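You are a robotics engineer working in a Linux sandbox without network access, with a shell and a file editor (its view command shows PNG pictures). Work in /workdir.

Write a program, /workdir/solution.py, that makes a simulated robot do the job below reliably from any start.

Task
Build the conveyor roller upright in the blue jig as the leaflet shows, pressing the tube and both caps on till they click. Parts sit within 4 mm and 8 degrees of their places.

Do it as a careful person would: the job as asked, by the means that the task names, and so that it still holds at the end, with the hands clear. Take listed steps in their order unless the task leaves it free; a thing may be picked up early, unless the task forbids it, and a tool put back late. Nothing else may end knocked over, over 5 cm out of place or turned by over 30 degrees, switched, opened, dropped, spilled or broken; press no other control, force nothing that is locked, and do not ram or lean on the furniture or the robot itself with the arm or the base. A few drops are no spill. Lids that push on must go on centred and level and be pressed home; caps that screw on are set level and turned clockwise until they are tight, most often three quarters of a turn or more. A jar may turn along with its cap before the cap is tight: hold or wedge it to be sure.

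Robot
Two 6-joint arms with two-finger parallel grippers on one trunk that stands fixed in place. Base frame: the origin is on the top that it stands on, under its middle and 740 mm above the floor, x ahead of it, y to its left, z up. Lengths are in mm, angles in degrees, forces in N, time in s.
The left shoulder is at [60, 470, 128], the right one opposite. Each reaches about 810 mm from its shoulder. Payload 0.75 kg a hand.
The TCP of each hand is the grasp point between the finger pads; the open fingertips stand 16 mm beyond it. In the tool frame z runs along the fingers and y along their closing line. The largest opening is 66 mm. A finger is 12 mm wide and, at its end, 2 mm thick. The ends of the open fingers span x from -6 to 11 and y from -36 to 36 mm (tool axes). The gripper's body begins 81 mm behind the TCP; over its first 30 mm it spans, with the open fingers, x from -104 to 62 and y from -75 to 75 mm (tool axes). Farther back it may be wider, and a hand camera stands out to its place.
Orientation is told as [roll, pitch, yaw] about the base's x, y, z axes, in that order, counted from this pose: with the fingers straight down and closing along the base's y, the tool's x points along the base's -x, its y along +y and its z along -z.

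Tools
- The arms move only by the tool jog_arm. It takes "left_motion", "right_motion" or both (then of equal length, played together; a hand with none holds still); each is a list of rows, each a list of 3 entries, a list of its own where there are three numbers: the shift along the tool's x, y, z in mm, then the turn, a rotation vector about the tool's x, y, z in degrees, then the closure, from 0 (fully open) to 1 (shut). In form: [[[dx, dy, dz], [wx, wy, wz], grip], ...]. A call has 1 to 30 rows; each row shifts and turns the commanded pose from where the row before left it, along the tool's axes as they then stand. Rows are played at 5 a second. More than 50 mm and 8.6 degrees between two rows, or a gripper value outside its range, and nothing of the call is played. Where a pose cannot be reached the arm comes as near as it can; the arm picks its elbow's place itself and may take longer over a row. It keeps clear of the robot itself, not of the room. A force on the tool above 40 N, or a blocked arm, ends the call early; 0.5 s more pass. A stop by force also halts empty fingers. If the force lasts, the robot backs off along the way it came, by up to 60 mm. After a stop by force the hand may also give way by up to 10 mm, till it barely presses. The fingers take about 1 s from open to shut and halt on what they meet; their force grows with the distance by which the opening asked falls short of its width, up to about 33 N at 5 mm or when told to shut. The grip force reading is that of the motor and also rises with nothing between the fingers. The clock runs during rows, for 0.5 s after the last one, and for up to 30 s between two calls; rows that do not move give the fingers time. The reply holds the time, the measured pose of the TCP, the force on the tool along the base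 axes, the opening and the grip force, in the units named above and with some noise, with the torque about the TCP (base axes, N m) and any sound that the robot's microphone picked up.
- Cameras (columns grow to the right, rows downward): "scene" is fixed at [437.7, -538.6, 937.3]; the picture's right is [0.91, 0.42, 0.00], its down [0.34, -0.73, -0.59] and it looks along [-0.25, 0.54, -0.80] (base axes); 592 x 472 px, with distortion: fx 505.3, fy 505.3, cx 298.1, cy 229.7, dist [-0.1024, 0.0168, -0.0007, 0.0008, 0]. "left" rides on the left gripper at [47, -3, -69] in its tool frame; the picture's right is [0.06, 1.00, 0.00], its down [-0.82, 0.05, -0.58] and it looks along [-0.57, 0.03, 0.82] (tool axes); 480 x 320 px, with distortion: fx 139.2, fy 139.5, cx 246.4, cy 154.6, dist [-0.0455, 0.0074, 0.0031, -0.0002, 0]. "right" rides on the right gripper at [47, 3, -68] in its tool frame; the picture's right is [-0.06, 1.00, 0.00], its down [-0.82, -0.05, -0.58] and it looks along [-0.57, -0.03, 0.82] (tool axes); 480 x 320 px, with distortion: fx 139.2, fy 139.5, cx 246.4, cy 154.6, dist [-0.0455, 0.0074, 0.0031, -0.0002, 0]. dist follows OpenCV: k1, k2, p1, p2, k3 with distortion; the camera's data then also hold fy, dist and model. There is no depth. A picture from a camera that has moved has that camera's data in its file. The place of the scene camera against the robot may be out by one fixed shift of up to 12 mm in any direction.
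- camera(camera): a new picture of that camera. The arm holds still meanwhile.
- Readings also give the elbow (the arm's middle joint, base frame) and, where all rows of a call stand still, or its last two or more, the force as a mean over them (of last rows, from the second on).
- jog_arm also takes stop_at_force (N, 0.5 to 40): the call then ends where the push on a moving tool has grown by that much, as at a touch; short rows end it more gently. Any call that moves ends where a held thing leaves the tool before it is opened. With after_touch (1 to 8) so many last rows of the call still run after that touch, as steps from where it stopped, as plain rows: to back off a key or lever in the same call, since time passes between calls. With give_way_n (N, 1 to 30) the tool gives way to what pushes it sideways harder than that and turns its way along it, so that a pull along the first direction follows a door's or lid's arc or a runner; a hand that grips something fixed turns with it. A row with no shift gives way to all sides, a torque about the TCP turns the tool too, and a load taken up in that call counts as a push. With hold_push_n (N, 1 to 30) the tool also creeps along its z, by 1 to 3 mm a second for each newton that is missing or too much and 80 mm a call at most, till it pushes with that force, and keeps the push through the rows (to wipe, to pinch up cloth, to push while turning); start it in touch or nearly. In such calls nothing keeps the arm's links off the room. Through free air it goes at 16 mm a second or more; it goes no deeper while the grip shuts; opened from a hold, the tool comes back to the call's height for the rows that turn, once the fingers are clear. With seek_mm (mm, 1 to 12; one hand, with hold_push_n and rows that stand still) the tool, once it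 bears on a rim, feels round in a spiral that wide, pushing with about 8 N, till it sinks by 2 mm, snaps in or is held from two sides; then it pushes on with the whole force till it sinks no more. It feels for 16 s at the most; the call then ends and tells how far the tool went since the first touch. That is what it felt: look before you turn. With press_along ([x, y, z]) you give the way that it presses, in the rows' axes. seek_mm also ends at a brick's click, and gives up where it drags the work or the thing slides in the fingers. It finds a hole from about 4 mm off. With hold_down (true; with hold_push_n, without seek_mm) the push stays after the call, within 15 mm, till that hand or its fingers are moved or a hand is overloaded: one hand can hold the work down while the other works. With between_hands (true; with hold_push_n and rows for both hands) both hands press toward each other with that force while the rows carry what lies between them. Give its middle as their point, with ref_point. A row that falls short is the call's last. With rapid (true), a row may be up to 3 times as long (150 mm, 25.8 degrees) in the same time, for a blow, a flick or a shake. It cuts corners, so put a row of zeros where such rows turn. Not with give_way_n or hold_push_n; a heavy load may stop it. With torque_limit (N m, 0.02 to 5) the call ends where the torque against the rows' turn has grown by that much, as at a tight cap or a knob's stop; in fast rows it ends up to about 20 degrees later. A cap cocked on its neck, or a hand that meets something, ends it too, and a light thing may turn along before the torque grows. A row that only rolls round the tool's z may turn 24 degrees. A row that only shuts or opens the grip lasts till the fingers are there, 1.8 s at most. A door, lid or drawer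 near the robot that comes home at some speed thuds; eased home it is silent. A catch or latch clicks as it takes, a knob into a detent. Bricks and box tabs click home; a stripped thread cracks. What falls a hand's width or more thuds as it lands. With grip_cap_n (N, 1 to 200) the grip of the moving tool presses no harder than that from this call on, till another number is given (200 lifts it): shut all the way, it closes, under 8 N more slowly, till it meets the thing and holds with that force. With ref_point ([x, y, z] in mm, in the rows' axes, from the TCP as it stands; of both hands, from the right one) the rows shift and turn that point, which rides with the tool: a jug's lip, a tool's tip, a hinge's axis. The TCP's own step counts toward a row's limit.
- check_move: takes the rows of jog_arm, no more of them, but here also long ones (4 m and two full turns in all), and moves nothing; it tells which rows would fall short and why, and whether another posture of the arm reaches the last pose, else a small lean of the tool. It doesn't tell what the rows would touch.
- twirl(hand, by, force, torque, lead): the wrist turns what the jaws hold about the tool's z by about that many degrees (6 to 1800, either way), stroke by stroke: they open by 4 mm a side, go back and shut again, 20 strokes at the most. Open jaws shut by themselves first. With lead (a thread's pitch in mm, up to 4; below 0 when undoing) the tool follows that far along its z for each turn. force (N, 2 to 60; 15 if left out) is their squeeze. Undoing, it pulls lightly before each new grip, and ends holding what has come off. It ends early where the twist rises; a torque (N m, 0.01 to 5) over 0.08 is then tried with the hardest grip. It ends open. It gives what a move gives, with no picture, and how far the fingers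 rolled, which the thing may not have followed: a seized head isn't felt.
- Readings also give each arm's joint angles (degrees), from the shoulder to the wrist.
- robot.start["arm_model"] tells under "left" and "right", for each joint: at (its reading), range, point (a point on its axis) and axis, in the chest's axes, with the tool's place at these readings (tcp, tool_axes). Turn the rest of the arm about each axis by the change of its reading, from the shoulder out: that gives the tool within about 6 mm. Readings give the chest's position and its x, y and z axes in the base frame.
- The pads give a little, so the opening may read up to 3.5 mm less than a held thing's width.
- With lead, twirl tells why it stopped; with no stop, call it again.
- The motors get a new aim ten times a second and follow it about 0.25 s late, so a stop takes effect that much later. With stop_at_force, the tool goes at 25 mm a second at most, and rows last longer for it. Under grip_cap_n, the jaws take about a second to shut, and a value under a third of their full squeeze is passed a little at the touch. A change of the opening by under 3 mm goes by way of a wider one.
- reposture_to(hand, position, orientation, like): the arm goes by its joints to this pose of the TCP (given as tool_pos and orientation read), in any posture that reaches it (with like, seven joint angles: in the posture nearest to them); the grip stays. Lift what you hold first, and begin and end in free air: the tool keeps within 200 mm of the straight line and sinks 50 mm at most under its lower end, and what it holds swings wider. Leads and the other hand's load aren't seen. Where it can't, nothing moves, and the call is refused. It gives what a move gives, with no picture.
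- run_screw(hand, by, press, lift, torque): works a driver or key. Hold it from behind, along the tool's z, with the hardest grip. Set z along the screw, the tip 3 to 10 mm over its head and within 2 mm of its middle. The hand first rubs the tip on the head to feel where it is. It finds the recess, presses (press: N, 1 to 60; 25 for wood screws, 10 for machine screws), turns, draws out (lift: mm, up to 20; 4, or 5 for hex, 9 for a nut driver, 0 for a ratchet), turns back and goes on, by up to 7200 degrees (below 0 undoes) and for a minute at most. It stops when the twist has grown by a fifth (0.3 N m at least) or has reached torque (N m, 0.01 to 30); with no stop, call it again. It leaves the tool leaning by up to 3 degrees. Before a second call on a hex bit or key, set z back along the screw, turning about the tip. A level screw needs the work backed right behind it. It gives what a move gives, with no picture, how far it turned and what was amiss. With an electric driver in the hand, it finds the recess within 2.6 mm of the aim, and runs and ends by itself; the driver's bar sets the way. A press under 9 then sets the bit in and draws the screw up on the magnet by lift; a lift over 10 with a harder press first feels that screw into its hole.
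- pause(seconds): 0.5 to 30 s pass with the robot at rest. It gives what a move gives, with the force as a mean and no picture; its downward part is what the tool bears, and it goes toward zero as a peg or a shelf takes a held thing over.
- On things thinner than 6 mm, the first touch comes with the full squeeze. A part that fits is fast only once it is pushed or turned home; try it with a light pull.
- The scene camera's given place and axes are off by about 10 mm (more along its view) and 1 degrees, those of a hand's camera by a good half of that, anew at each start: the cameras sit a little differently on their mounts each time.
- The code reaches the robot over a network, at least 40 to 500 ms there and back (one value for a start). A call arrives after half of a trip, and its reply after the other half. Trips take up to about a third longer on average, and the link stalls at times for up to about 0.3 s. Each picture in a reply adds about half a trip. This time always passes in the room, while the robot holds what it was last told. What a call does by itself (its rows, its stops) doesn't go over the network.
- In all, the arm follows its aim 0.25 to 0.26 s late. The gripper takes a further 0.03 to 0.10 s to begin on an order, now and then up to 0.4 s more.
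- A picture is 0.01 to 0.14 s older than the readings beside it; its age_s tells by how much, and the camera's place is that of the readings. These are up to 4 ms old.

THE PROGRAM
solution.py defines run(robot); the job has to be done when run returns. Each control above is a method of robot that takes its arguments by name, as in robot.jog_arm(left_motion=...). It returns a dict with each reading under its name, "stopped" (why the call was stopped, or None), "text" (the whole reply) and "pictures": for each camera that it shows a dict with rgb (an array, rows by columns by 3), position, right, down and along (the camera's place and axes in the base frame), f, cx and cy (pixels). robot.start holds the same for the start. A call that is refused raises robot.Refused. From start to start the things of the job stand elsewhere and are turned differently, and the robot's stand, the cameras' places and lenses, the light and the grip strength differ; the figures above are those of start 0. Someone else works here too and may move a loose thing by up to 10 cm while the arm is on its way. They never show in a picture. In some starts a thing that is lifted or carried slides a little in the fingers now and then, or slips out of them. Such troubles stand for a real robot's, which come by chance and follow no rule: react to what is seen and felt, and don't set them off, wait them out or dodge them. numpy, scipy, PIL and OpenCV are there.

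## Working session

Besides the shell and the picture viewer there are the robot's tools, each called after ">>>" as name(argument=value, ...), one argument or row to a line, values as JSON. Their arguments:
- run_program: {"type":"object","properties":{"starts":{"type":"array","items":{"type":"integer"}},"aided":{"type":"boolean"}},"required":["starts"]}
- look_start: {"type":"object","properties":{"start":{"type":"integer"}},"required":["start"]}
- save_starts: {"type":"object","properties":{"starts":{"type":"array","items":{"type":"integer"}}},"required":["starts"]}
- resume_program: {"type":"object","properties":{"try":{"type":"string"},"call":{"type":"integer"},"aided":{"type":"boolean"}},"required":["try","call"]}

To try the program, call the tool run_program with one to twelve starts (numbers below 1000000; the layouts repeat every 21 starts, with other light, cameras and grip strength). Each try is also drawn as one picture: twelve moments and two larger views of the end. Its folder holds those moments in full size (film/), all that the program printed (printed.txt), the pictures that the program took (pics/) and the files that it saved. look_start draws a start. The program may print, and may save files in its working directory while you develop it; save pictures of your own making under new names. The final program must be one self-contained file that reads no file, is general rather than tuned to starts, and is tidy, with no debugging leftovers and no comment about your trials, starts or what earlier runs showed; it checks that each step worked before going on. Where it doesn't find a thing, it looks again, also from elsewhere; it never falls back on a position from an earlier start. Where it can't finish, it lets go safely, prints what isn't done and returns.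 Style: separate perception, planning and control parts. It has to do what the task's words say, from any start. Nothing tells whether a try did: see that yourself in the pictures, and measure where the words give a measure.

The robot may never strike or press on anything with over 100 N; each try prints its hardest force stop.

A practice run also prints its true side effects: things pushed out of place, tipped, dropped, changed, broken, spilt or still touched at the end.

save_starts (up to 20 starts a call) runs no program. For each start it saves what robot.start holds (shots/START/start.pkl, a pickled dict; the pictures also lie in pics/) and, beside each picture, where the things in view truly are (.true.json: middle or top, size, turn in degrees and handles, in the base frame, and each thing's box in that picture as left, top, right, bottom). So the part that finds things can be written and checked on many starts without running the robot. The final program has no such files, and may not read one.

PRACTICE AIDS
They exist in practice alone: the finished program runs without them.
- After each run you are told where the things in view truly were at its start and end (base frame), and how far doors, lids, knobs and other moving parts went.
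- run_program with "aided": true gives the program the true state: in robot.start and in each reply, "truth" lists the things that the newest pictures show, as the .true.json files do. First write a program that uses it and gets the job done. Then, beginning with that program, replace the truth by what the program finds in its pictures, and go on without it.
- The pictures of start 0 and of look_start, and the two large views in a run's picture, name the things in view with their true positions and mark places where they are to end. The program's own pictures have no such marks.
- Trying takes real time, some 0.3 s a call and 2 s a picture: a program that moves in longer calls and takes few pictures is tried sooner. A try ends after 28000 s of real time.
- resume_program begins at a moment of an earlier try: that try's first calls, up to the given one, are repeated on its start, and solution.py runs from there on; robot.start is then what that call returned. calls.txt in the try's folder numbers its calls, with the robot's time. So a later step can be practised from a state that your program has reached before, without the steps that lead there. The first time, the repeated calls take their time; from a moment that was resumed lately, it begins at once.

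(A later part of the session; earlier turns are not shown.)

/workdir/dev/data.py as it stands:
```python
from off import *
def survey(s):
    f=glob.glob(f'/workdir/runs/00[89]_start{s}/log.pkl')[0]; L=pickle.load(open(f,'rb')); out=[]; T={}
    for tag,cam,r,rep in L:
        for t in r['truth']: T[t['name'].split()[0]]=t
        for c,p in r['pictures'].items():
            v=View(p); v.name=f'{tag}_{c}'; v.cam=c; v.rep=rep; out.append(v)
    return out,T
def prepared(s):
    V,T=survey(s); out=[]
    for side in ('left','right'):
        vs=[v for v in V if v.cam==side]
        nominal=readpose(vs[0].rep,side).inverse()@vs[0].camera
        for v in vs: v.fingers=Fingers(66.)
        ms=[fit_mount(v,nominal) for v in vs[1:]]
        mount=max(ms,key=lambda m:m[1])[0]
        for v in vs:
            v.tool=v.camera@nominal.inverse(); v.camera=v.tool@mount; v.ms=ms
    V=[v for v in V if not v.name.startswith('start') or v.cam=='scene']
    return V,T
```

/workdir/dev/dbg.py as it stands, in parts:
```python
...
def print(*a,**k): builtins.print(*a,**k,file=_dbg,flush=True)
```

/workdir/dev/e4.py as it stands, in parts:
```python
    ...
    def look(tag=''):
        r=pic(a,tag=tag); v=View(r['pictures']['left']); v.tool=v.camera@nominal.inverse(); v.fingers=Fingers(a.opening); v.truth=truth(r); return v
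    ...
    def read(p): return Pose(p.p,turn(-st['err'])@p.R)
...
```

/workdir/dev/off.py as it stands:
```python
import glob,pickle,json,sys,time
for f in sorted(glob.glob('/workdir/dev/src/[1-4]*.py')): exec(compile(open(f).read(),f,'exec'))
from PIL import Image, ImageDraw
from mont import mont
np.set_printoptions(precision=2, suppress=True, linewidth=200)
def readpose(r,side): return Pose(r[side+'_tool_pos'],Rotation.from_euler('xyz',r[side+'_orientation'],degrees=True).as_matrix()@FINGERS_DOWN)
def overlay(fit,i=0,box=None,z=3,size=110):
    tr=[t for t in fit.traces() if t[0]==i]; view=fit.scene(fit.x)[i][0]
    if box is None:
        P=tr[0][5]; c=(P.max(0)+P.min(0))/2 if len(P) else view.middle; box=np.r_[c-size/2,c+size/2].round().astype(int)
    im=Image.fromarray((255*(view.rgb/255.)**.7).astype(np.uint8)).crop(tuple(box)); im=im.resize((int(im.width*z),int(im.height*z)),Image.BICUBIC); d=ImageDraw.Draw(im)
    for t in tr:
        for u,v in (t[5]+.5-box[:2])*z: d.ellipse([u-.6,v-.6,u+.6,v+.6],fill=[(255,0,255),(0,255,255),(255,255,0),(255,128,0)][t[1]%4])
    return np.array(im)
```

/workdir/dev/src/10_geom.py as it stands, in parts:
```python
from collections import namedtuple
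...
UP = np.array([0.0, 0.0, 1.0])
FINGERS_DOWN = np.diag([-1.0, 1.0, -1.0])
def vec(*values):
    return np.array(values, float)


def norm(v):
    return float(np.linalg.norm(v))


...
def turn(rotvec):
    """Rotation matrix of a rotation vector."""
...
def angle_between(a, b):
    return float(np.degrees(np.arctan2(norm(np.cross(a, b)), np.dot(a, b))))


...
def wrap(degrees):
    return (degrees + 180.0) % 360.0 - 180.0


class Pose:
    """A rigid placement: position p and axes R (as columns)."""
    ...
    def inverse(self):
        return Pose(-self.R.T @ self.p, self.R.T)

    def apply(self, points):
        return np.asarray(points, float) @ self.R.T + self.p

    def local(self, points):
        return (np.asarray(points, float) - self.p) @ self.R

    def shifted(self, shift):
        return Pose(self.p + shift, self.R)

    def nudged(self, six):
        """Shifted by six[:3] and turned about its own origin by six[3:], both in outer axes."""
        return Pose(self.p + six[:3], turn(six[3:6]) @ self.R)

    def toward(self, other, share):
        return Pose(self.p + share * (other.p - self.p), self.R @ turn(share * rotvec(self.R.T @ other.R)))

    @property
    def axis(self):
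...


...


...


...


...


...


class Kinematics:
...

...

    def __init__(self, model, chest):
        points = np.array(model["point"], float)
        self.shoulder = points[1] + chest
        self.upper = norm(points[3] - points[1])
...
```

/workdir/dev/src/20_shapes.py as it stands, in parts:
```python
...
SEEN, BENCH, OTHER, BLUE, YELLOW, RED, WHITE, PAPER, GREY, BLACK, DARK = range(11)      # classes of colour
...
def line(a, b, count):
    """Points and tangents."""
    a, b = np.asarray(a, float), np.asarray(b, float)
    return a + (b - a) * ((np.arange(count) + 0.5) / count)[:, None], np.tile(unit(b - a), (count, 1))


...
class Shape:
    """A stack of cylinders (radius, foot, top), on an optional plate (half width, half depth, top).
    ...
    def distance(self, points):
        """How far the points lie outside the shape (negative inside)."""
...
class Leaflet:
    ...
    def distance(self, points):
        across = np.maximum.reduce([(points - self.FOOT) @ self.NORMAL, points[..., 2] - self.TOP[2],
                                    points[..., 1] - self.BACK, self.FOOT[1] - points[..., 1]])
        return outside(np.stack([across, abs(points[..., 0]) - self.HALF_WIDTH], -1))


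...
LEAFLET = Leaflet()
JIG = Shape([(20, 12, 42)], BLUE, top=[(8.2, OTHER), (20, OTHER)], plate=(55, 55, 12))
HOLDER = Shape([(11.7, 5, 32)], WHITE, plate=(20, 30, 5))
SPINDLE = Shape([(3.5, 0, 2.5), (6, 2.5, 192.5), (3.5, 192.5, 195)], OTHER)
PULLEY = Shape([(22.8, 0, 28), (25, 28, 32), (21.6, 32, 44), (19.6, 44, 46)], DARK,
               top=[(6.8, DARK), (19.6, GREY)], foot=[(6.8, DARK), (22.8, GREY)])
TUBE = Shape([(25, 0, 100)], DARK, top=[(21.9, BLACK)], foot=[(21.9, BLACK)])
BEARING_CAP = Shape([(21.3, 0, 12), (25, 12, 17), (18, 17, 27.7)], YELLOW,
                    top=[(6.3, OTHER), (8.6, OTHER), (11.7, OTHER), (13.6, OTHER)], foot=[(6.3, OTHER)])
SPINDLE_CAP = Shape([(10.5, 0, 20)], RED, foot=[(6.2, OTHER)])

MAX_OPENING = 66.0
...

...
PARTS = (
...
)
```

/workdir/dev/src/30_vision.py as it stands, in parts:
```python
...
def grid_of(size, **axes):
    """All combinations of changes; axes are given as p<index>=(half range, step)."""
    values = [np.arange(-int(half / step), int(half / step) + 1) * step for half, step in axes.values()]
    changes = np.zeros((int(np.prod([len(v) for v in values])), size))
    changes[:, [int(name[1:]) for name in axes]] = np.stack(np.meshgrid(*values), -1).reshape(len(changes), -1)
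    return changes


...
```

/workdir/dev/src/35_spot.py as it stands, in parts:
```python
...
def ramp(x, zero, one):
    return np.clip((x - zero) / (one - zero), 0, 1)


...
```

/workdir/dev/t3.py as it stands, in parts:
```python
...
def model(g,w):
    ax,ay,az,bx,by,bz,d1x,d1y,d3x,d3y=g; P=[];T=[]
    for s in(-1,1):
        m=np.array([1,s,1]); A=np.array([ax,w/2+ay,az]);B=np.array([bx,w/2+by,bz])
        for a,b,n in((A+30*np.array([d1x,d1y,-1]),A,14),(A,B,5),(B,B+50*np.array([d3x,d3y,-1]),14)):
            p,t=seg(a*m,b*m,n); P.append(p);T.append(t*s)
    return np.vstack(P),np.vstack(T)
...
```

```bash
cd /workdir/dev; python3 - <<'E'
p='/workdir/dev/src/10_geom.py'; s=open(p).read()
s=s[:s.index('    @property\n    def axis')]+'''    @property
    def axis(self):
        return self.R[..., 2]


def swivel(yaw, pitch):
    """Rotation about y by `pitch`, then about z by `yaw`; takes arrays too."""
    yaw, pitch = np.radians(np.broadcast_arrays(yaw, pitch))
    cy, sy, cp, sp = np.cos(yaw), np.sin(yaw), np.cos(pitch), np.sin(pitch)
    return np.stack([cy * cp, -sy, cy * sp, sy * cp, cy, sy * sp, -sp, 0 * sp, cp], -1).reshape(yaw.shape + (3, 3))


def azimuth(v):
    return np.degrees(np.arctan2(v[..., 1], v[..., 0]))


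def hand_axes(yaw, lean):
    """Tool axes: fingers down, their tips swung by `lean` away from the camera's side, then turned by `yaw`."""
    return swivel(yaw, -np.asarray(lean)) @ FINGERS_DOWN


def pose_of(stance):
    """The tool pose(s) of stance(s): x, y, z, yaw and lean of a hand that closes along a level line."""
    return Pose(stance[..., :3], hand_axes(stance[..., 3], stance[..., 4]))


def stance_of(pose):
    yaw = azimuth(pose.R[:, 1]) - 90
    return np.r_[pose.p, yaw, np.degrees(np.arctan2(pose.axis @ swivel(yaw, 0)[:, 0], -pose.axis[2]))]


class Kinematics:
    """Closed-form model of one arm, elbow up and wrist not flipped; takes arrays of poses too."""

    LOW = vec(-170, -100, 20, -170, 8, -170)
    HIGH = vec(170, 68, 174, 170, 124, 170)

    def __init__(self, model, chest):
        points = np.array(model["point"], float)
        self.shoulder = points[1] + chest
        self.upper = norm(points[3] - points[1])
        self.fore = norm(points[5] - points[3])
        self.hand = norm(np.array(model["tcp"]) - points[5])
        self.crank = model["at"][3] - angle_between(points[3] - points[1], points[5] - points[3])

    def links(self, q):
        """Elbow, wrist and tool pose at joint angles q."""
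        q = np.moveaxis(q, -1, 0)
        elbow = self.shoulder + swivel(q[0], q[1] + self.crank)[..., 2] * self.upper
        forearm = swivel(q[0], q[1] + q[2])
        wrist = elbow + forearm[..., 2] * self.fore
        R = forearm @ swivel(q[3], q[4]) @ swivel(q[5], 0)
        return elbow, wrist, Pose(wrist + R[..., 2] * self.hand, R)

    def forward(self, q):
        return self.links(q)[2]

    def joints(self, pose):
        d = pose.p - pose.axis * self.hand - self.shoulder
        cosine = ((d * d).sum(-1) - self.upper ** 2 - self.fore ** 2) / (2 * self.upper * self.fore)
        bend = np.arccos(np.clip(cosine, -1, 1))
        raised = np.arctan2(np.hypot(d[..., 0], d[..., 1]), d[..., 2]) - np.arctan2(
            self.fore * np.sin(bend), self.upper + self.fore * np.cos(bend))
        raised, bend = np.degrees([raised, bend])
        m = np.swapaxes(swivel(azimuth(d), raised + bend), -1, -2) @ pose.R
        wrist = np.degrees([np.arctan2(m[..., 1, 2], m[..., 0, 2]), np.arccos(np.clip(m[..., 2, 2], -1, 1)),
                            np.arctan2(m[..., 2, 1], -m[..., 2, 0])])
        return np.stack([azimuth(d), raised - self.crank, bend + self.crank, *wrist], -1)

    def margin(self, q):
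        """Degrees left to the nearest joint limit; negative where a pose is out of reach."""
        return np.minimum(q - self.LOW, self.HIGH - q).min(-1)

    def polar(self, stance):
        """A stance as distance and bearing from the shoulder, height, yaw against that bearing, and lean."""
        d = stance[..., :2] - self.shoulder[:2]
        return np.stack([np.linalg.norm(d, axis=-1), azimuth(d), stance[..., 2],
                         wrap(stance[..., 3] - azimuth(d)), stance[..., 4]], -1)

    def stance(self, polar):
        radius, bearing, z, yaw, lean = np.moveaxis(polar, -1, 0)
        return np.stack([self.shoulder[0] + radius * np.cos(np.radians(bearing)),
                         self.shoulder[1] + radius * np.sin(np.radians(bearing)), z, bearing + yaw, lean], -1)
'''
open(p,'w').write(s)
p='/workdir/dev/src/20_shapes.py'; s=open(p).read()
s=s.replace('''MAX_OPENING = 66.0
FINGERTIP = 16.0         # beyond the TCP
PAD_X = 2.5              # middle of the pads, along the tool's x

''','')
s+='''
MAX_OPENING = 66.0
PADS = vec(3, 0, 9)      # the point between the pads, in the tool frame, that is set on a part's axis
SPINDLE_TOP = 207.0      # above the bench, once it stands in the jig

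# Heights of a part's foot above the bench: `seat` when it is home, `gates` where it has to find its way in.
# It is gripped with the fingertips `tips` above its foot, where it is `width` across.
Part = namedtuple("Part", "name shape tips width seat gates clicks reversible")
PARTS = (
    Part("spindle", SPINDLE, 134.0, 12.0, 12.0, (42.0,), False, True),
    Part("pulley", PULLEY, 33.5, 43.2, 42.0, (SPINDLE_TOP,), False, False),
    Part("tube", TUBE, 73.0, 50.0, 74.0, (SPINDLE_TOP, 88.0), True, True),
    Part("yellow cap", BEARING_CAP, 18.5, 36.0, 162.0, (SPINDLE_TOP,), True, False),
    Part("red cap", SPINDLE_CAP, 6.0, 21.0, 191.0, (SPINDLE_TOP,), True, False),
)
'''
open(p,'w').write(s)
E
cat > src/40_plan.py <<'E'


# ---------------------------------------------------------------------------------------------
# Planning: what stands where, how to grip, and which way to go
# ---------------------------------------------------------------------------------------------

MAST = [(vec(0, 0, 0), vec(0, 0, 20), 45), (vec(0, 0, 20), vec(-4, 0, 90), 36),
        (vec(0, 0, 80), vec(-105, 0, 400), 23), (vec(-105, 0, 400), vec(-150, 0, 720), 26)]
ARM_BASE = Shape([(110, 0, 16), (72, 16, 150)], DARK)
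GRIPPER = np.array([(x, y, -97, 16) for x in (-88, -54, -20, 14, 46) for y in (-59, -30, 0, 30, 59)
                    if abs(y) < 40 or -30 < x < 30]
                   + [(46, 0, -78, 22), (-80, 0, -125, 34), (0, 0, -125, 45), (0, 0, -165, 40)], float)
FINGER = vec([4, 2, 11, 6], [2, 4, -1, 9], [1, 8, -16, 12], [0, 14, -33, 16], [-2, 20, -53, 21], [-2, 20, -72, 23])
YAWS = np.arange(-165.0, 181, 15)
LEANS = np.arange(-40.0, 61, 5)


class Cell:
    """What is known about the things on the bench."""

    def __init__(self):
        self.jig = self.holder = self.leaflet = None
        self.loose = {}              # part: its pose, for the parts that lie about
        self.mounted = []            # the parts that are home in the jig

    def stack(self):
        return [(JIG, self.jig)] + [(part.shape, self.jig.shifted(part.seat * UP)) for part in self.mounted]

    def surroundings(self, without=None):
        """All bodies (shape, pose) other than the stack and the part left out."""
        bodies = [(HOLDER, self.holder), (LEAFLET, self.leaflet)]
        bodies += [(part.shape, pose) for part, pose in self.loose.items() if part != without]
        return [body for body in bodies if body[1] is not None]


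def rod_distance(points, a, b):
    share = np.clip((points - a) @ (b - a) / ((b - a) @ (b - a)), 0, 1)
    return np.linalg.norm(points - a - share[..., None] * (b - a), axis=-1)


def gap_to(points, bodies, rods=()):
    """How far the points are from the nearest of the bodies and rods (end, end, radius)."""
    gaps = [shape.distance(pose.local(points)) for shape, pose in bodies]
    gaps += [rod_distance(points, a, b) - radius for a, b, radius in rods]
    return np.min(gaps, 0) if gaps else np.full(points.shape[:-1], np.inf)


def slant_of(axis, R):
    """The lean that a hand with axes R would need, for a part gripped with that axis to stand upright."""
    return np.degrees(np.arctan2(-R[..., 0] @ axis, -R[..., 2] @ axis))


def grip_height(part, slant):
    """Where on its axis a part is gripped, so that the fingertips end as far above its foot at any slant."""
    slant = np.radians(np.minimum(abs(slant), 60))
    return part.tips + 7 * np.cos(slant) + 5 * np.sin(slant)


def gripping(part, pose, yaw, lean):
    """The stance(s) in which the part is gripped when it has that pose."""
    yaw, lean = np.broadcast_arrays(yaw, lean)
    R = hand_axes(yaw, lean)
    place = pose.p + grip_height(part, slant_of(pose.axis, R))[..., None] * pose.axis - R @ PADS
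    return np.concatenate([place, yaw[..., None], lean[..., None]], -1)


def raised(stance, by):
    return stance + np.multiply.outer(by, vec(0, 0, 1, 0, 0)).reshape(np.shape(by) + (1,) * (stance.ndim - 1) + (5,))


def wide_for(part):
    """The opening with which the fingers go past the part."""
    return min(2 * part.shape.radius + 22, MAX_OPENING)


def hover_rise(part, pose):
    """How far above the grip the hand takes its first look."""
    return 75.0 + max(part.shape.height - part.tips - 16, 0) * (pose.axis[2] > 0.9)


def peep_shift(part, yaw, lean):
    """The level shift of the hand that lets its camera see past a held part to what lies under it."""
    far = 0 if part.shape is SPINDLE else part.shape.radius + 14 + 0.8 * np.maximum(-lean, 0)
    return swivel(yaw, 0)[..., 0] * np.asarray(far)[..., None]


def lowest_foot(part, slant):
    """How low the hand can take the part's foot: to its seat, or till the spindle nears the palm."""
    return np.maximum(part.seat, SPINDLE_TOP - 80 - grip_height(part, slant))


class Planner:
    """Judges stances and ways for one arm.

    `skew` is how its hand truly stands against its readings; `rods` stand for the other arm.
    """

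    def __init__(self, kin, skew, rods, cell):
        self.kin, self.skew, self.cell = kin, skew, cell
        self.rods = MAST + rods
        self.bases = [(ARM_BASE, Pose(kin.shoulder * vec(1, side, 0))) for side in (-1, 1)]

    def assess(self, stances, opening, bodies, straddled=(), load=None):
        """Joint angles and least clearance at the stances.

        The fingers may be close to the `straddled` bodies. `load` holds points of a held part, in the tool frame.
        """
        tool = pose_of(stances)
        q = self.kin.joints(Pose(tool.p, tool.R @ self.skew.R.T))
        elbow, wrist, _ = self.kin.links(q)
        forearm = wrist[..., None, :] + np.linspace(0, 1, 7)[:, None] * (elbow - wrist)[..., None, :]
        spheres = np.vstack([GRIPPER] + [(FINGER + vec(0, opening / 2, 0, 0)) * vec(1, side, 1, 1) for side in (-1, 1)]
                            + ([] if load is None else [np.c_[load, 0 * load[:, 0]]]))
        centres = tool.p[..., None, :] + spheres[:, :3] @ np.swapaxes(tool.R, -1, -2)
        gripper = centres[..., :len(GRIPPER), :]
        gaps = [gap_to(centres, list(bodies) + self.bases, self.rods) - spheres[:, 3],
                np.minimum(gap_to(gripper, straddled) + 6, gripper[..., 2]) - GRIPPER[:, 3],
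                gap_to(forearm, list(bodies) + list(straddled), self.rods) - 32]
        return q, np.concatenate(gaps, -1).min(-1)

    def strain(self, q, gap):
        """The cost of being near the joints' limits and near things."""
        margin = self.kin.margin(q)
        return (np.maximum(14 - margin, 0) / 4) ** 2 + (np.maximum(35 - gap, 0) / 7) ** 2

    def cost(self, stances, opening, bodies, straddled=()):
        """The cost of going through the stances (first index), infinite where that can't be done."""
        q, gap = self.assess(stances, opening, bodies, straddled)
        _, _, _, yaw, lean = np.moveaxis(self.kin.polar(stances[0]), -1, 0)
        ease = (yaw / 70) ** 2 + (lean / np.where(lean > 0, 17, 10)) ** 2 + (yaw * lean / 1200) ** 2
        possible = ((self.kin.margin(q) > 2) & (gap > 4)).all(0) & (np.ptp(q, axis=0).max(-1) < 100)
        return np.where(possible, self.strain(q, gap).max(0) + ease, np.inf)

    def picks(self, part, pose, rising=True):
        """The stances in which the part could be gripped where it is, and their costs."""
        yaws = YAWS if abs(pose.axis[2]) > 0.95 else azimuth(pose.axis) + vec(0, 180)
        stances = gripping(part, pose, yaws[:, None], LEANS).reshape(-1, 5)
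        own, stack = [(part.shape, pose)], self.cell.stack()
        bodies, straddled = (stack, own) if rising else ([], own + stack)
        rises = vec(0, 0.3, 1) * hover_rise(part, pose)
        return stances, self.cost(raised(stances, rises), wide_for(part), self.cell.surroundings(part) + bodies, straddled)

    def mounts(self, part, slants):
        """For each slant, the best yaw for putting the part on the stack, and its cost."""
        slants = np.asarray(slants, float)[:, None]
        above = gripping(part, self.cell.jig.shifted((part.gates[0] + 18) * UP), YAWS, slants)
        peeping, lowest = above.copy(), above.copy()
        peeping[..., :3] += peep_shift(part, YAWS, slants)
        lowest[..., 2] += lowest_foot(part, slants) - part.gates[0] - 18
        costs = self.cost(np.stack([above, peeping, (above + lowest) / 2, lowest]), wide_for(part),
                          self.cell.surroundings(part), self.cell.stack())
        return YAWS[costs.argmin(1)], np.where(abs(slants[:, 0]) < 80, costs.min(1), np.inf)

    def set_downs(self, part, place, slants, tilt):
        """For each slant, the best stance for setting the part down, upright or tilted, and its cost."""
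        slants = np.asarray(slants, float)[:, None]
        leans = slants - np.sign(slants) * tilt
        R = hand_axes(YAWS, leans)
        height = grip_height(part, slants) if tilt == 0 else part.shape.radius + 0 * slants
        stances = np.concatenate([place + height[..., None] * UP - R @ PADS, np.stack(np.broadcast_arrays(YAWS, leans), -1)], -1)
        costs = self.cost(raised(stances, vec(0, 25, 60)), wide_for(part), self.cell.surroundings(part) + self.cell.stack())
        return stances[np.arange(len(slants)), costs.argmin(1)], costs.min(1)

    def route(self, start, goal, opening, bodies, load=None):
        """Legs (arrays of stances) from one stance to another that keep clear of things, or None."""
        ends = self.kin.polar(np.array([start, goal]))
        ways = []
        for height in (0, 130, 190, 250, 300, 340):
            for radius in (900, 500, 430, 360, 290):
                vias = ends.clip(max=vec(radius, 999, 999, 999, 999), min=vec(0, -999, height, -999, -999))
                ways += [[ends[0], *vias, ends[1]], [ends[0], *vias * vec(1, 1, 1, 0, 0) + vec(0, 0, 0, 0, 10), ends[1]]]
        ways = np.unique(ways, axis=0)
        counts = (8, 22, 8)
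        paths = self.kin.stance(np.concatenate(
            [np.linspace(ways[:, k], ways[:, k + 1], count, axis=1) for k, count in enumerate(counts)], 1))
        q, gap = self.assess(paths, opening, bodies, load=load)
        steps = np.diff(paths, axis=1)
        level = np.linalg.norm(steps[..., :2], axis=-1)
        length = np.hypot(level, steps[..., 2]) + 1.5 * abs(steps[..., 3:]).sum(-1)
        # Loose parts may have been moved since they were seen, so level travel is better done above them all.
        ceiling = max([0] + [shape.height for shape, _ in bodies if shape in (PULLEY, TUBE, BEARING_CAP)]) + 25
        under = 16 if load is None else max(load[:, 2].max(), 16)
        low = ramp(paths[:, 1:, 2] - under, ceiling, ceiling - 50)
        cost = (length * (1 + 1.5 * self.strain(q, gap)[:, 1:]) + 2 * level * low).sum(1)
        margin = self.kin.margin(q)
        safe = ((gap.min(1) > np.minimum(12, gap[:, [0, -1]].min(1) - 2))
                & (margin.min(1) > np.minimum(1, margin[:, [0, -1]].min(1) - 1))
                & (abs(np.diff(q, axis=1)).max((1, 2)) < 50))
        if not safe.any():
            return None
        best = paths[np.where(safe, cost, np.inf).argmin()]
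        return [leg for leg in np.split(best, np.cumsum(counts)[:-1]) if abs(leg[-1] - leg[0]).max() > 0.5]


def flipped(part, pose):
    return pose @ Pose(part.shape.height * UP, turn(vec(180, 0, 0)))


# A move takes a part, gripped as if it had `pose`, to the stack or else to `place` on the bench.
Move = namedtuple("Move", "cost side pose stance place tilt")


def cheapest_move(planner, side, part, pose, put_costs, tried, place=None, tilt=0):
    """The best grip for one arm, given the costs of putting the part down as a function of the slant."""
    best = Move(np.inf, side, pose, None, place, tilt)
    for held in (pose, flipped(part, pose)) if part.reversible and abs(pose.axis[2]) < 0.9 else (pose,):
        stances, costs = planner.picks(part, held)
        for earlier in tried:
            costs += 4 * np.exp(-(wrap(stances[:, 3] - earlier[3]) / 30) ** 2 - ((stances[:, 4] - earlier[4]) / 15) ** 2)
        stances, costs = stances[np.isfinite(costs)], costs[np.isfinite(costs)]
        if len(costs):
            slants, which = np.unique(slant_of(held.axis, pose_of(stances).R).round(), return_inverse=True)
            costs = costs + put_costs(slants)[which]
            if costs.min() < best.cost:
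                best = best._replace(cost=costs.min(), pose=held, stance=stances[costs.argmin()])
    return best


def free_places(cell, part, pose, on_bench):
    """Some roomy places on the bench, well apart, for setting the part down."""
    places = grid_of(3, p0=(200, 20), p1=(360, 20)) + vec(220, 0, 0)
    bases = [(ARM_BASE, Pose([60, side * 470, 0])) for side in (-1, 1)]
    room = np.minimum(*(gap_to(places + z * UP, cell.surroundings(part) + cell.stack() + bases, MAST) for z in (5, 100)))
    merit = np.minimum(room, 90) - 0.1 * np.linalg.norm(places - cell.jig.p, axis=1) - 0.1 * np.linalg.norm(places - pose.p, axis=1)
    merit[(room < part.shape.radius + 22) | ~on_bench(places)] = -np.inf
    while np.isfinite(merit.max()):
        place = places[merit.argmax()]
        merit[np.linalg.norm(places - place, axis=1) < 70] = -np.inf
        yield place


def next_move(planners, cell, part, on_bench, tried=()):
    """The next move for a loose part: straight to the stack if that goes well, else by way of the bench."""
    def to_stack(pose, tried=()):
        return min((cheapest_move(planner, side, part, pose, lambda slants: planner.mounts(part, slants)[1], tried)
                    for side, planner in planners.items()), key=lambda move: move.cost)

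    pose = cell.loose[part]
    best = to_stack(pose, tried)
    if best.cost > 24 and part.shape is not SPINDLE:
        tilt = 90 if pose.axis[2] < -0.7 else 0
        for place in islice(free_places(cell, part, pose, on_bench), 6):
            onward = 6 + to_stack(Pose(place)).cost
            for side, planner in planners.items() if onward < best.cost else ():
                move = cheapest_move(planner, side, part, pose,
                                     lambda slants: planner.set_downs(part, place, slants, tilt)[1] + onward, tried, place, tilt)
                best = min(best, move, key=lambda move: move.cost)
    return best if np.isfinite(best.cost) else None
E
sed -i 's/^from collections import namedtuple$/from collections import namedtuple\nfrom itertools import islice/' src/10_geom.py
cat > t13.py <<'E'
from data import *
LAY=pickle.load(open('layouts.pkl','rb'))
NAMES=dict(zip(PARTS,('steel','black','roller','yellow','red')))
st=pickle.load(open('/workdir/shots/0/start.pkl','rb'))
KIN={s:Kinematics(st['arm_model'][s],vec(0,0,128)) for s in('left','right')}
def rods(side):
    k=KIN[side]; e,w,t=k.links(k.joints(pose_of(k.stance(vec(290,0,330,0,0))))); return [(k.shoulder,e,35),(e,w,35),(w,t.p-90*t.axis,100)]
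def cell_of(s):
    _,T=survey(s); c=Cell(); c.jig=Pose(*LAY[s]['jig']); t=T['leaflet']; c.leaflet=Pose([*t['centre'][:2],0],turn(t['yaw']*UP))
    c.holder=Pose([*T['steel']['centre'][:2],0],LAY[s]['steel'][1])
    for p,n in NAMES.items(): c.loose[p]=Pose([*T[n]['centre'][:2],T[n]['foot_top_z'][0]])
    return c
if __name__=='__main__':
  for s in map(int,sys.argv[1:]) if sys.argv[1:] else range(21):
    c=cell_of(s); PL={a:Planner(KIN[a],Pose(),rods(b),c) for a,b in(('left','right'),('right','left'))}; o=f'{s:2d}'; t0=time.time()
    at={a:KIN[a].stance(vec(290,0,330,0,0)) for a in KIN}
    for part in PARTS:
        for k in range(3):
            m=next_move(PL,c,part,lambda p:p[:,0]<300)
            if m is None: o+=' | NONE'; break
            P=PL[m.side]; pol=P.kin.polar(m.stance); sl=m.stance[4]
            r1=P.route(at[m.side],raised(m.stance,hover_rise(part,m.pose)),66,c.surroundings()+c.stack())
            H=pose_of(m.stance).inverse()@m.pose; load=H.apply(part.shape.hull[::2])
            if m.place is None:
                y,cost=P.mounts(part,[sl]); g=gripping(part,c.jig.shifted((part.gates[0]+18)*UP),y[0],sl); g[:3]+=peep_shift(part,y[0],sl); ex=f'>{P.kin.polar(g)[3]:.0f}'
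            else: g=raised(P.set_downs(part,m.place,[sl],0)[0][0],40); ex=f'>RELAY{m.place[:2]}'
            r2=P.route(raised(m.stance,45),g,part.width,c.surroundings(part)+c.stack(),load); at[m.side]=g
            f=lambda r,op,b,l=None:'NOROUTE' if r is None else f"{min([99]+[P.assess(x,op,b,load=l)[1].min() for x in r]):.0f}"
            o+=f" | {m.side[0]} {pol[3]:.0f}/{sl:.0f}{ex} c{m.cost:.0f} g{f(r1,66,c.surroundings()+c.stack())},{f(r2,part.width,c.surroundings(part)+c.stack(),load)}"
            if m.place is None: break
            c.loose[part]=Pose(m.place)
        del c.loose[part]; c.mounted.append(part)
    print(o,f'{time.time()-t0:.0f}s')
E
python3 t13.py
```

```text
 0 | r 4/0>2 c0 g62,18 | r 3/25>30 c8 g23,22 | l 4/25>-2 c4 g42,22 | l -43/30>-2 c8 g35,23 | r -66/10>2 c2 g38,21 5s
 1 | l -2/0>-2 c0 g65,18 | l -8/15>-2 c7 g23,23 | l -4/0>-2 c0 g51,25 | l -14/5>-2 c0 g67,27 | l -1/0>-2 c0 g34,22 4s
 2 | l -2/0>-3 c0 g65,18 | l -3/15>-3 c7 g23,23 | l -10/0>-3 c0 g48,25 | l -2/0>-3 c0 g32,27 | l -74/-10>-3 c6 g28,26 4s
 3 | r 6/0>-6 c0 g64,18 | r 17/25>-5 c8 g23,26 | r -4/10>-5 c1 g48,24 | r 2/5>-5 c0 g49,24 | r 2/0>-5 c0 g38,21 5s
 4 | l -2/0>-3 c0 g65,18 | l 3/0>-3 c8 g23,23 | l 21/0>-3 c0 g48,22 | l 6/5>-3 c0 g67,24 | l -46/-5>-3 c1 g30,23 4s
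 5 | l -2/0>-5 c0 g65,18 | l 5/15>-4 c7 g23,23 | l 4/0>-4 c0 g56,22 | l 2/15>-4 c3 g47,27 | l 28/5>-4 c0 g36,21 4s
 6 | l -2/0>-3 c0 g65,18 | l -21/15>-3 c7 g23,22 | l 7/0>-3 c0 g38,22 | l 76/5>-3 c6 g37,24 | l 10/0>-3 c0 g31,22 4s
 7 | l 3/0>3 c0 g65,18 | l 3/15>3 c7 g23,23 | l 16/0>3 c0 g52,22 | l 14/-10>3 c7 g35,29 | l 55/0>3 c1 g37,21 4s
 8 | r 4/0>-7 c0 g64,18 | r 3/15>-6 c7 g22,23 | r 3/20>-6 c3 g60,22 | l 3/10>6 c1 g61,27 | r 0/0>-6 c0 g52,21 5s
 9 | l -2/0>-3 c0 g65,18 | l 4/15>-3 c7 g23,26 | l 0/0>-2 c0 g51,22 | l 36/0>-2 c0 g50,23 | l 79/-5>-3 c3 g28,23 4s
10 | r 4/0>2 c0 g62,18 | l 3/25>-2 c7 g42,23 | l 3/10>-2 c1 g36,21 | l 5/0>-2 c0 g54,24 | r 7/10>2 c1 g13,22 4s
11 | r 4/0>-7 c0 g64,18 | r 4/15>-7 c7 g23,26 | l -1/20>-7 c3 g60,21 | l 5/0>78 c1 g46,23 | l 50/5>-7 c1 g41,22 4s
12 | l 3/0>2 c0 g65,18 | l 1/15>2 c7 g23,23 | l 3/0>2 c0 g59,22 | l 5/0>2 c0 g32,24 | l 7/0>2 c0 g36,21 4s
13 | r 3/0>-7 c0 g63,18 | r -3/25>-7 c7 g23,23 | l 7/10>5 c1 g59,22 | l -3/0>5 c0 g37,23 | r -2/15>-7 c2 g42,21 4s
14 | r 4/0>3 c0 g62,18 | l 3/25>-3 c7 g36,23 | l -1/10>-3 c1 g40,22 | l 7/0>-3 c0 g43,27 | r 1/25>2 c9 g13,22 4s
15 | l -2/0>-3 c0 g65,18 | l -1/15>-2 c7 g23,26 | l 5/0>-2 c0 g59,22 | l 7/0>-2 c0 g43,24 | l 5/0>-2 c0 g35,21 3s
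16 | l -2/0>-3 c0 g65,18 | l -2/15>-3 c7 g23,23 | l -7/0>-3 c0 g48,25 | l -1/20>-3 c3 g68,27 | l 37/0>-3 c1 g30,21 5s
17 | r 3/0>-7 c0 g63,18 | r 0/25>-7 c7 g23,23 | l 49/10>6 c1 g59,25 | l -1/0>6 c0 g58,24 | r 1/10>-7 c1 g35,21 5s
18 | l -2/0>-3 c0 g65,18 | l -1/15>-3 c7 g23,23 | l 5/5>-3 c0 g59,22 | l 11/0>-3 c0 g43,24 | l 4/0>-3 c0 g35,21 4s
19 | l -2/0>-4 c0 g65,18 | l -0/15>-3 c7 g23,23 | l 1/0>-3 c0 g56,22 | l 17/20>-3 c3 g62,23 | l 66/-5>-3 c3 g27,24 3s
20 | l -2/0>-3 c0 g65,18 | l -48/5>-3 c9 g23,22 | l -4/0>-3 c0 g53,25 | l -25/0>-3 c0 g67,27 | l 7/0>-3 c0 g53,21 4s
```

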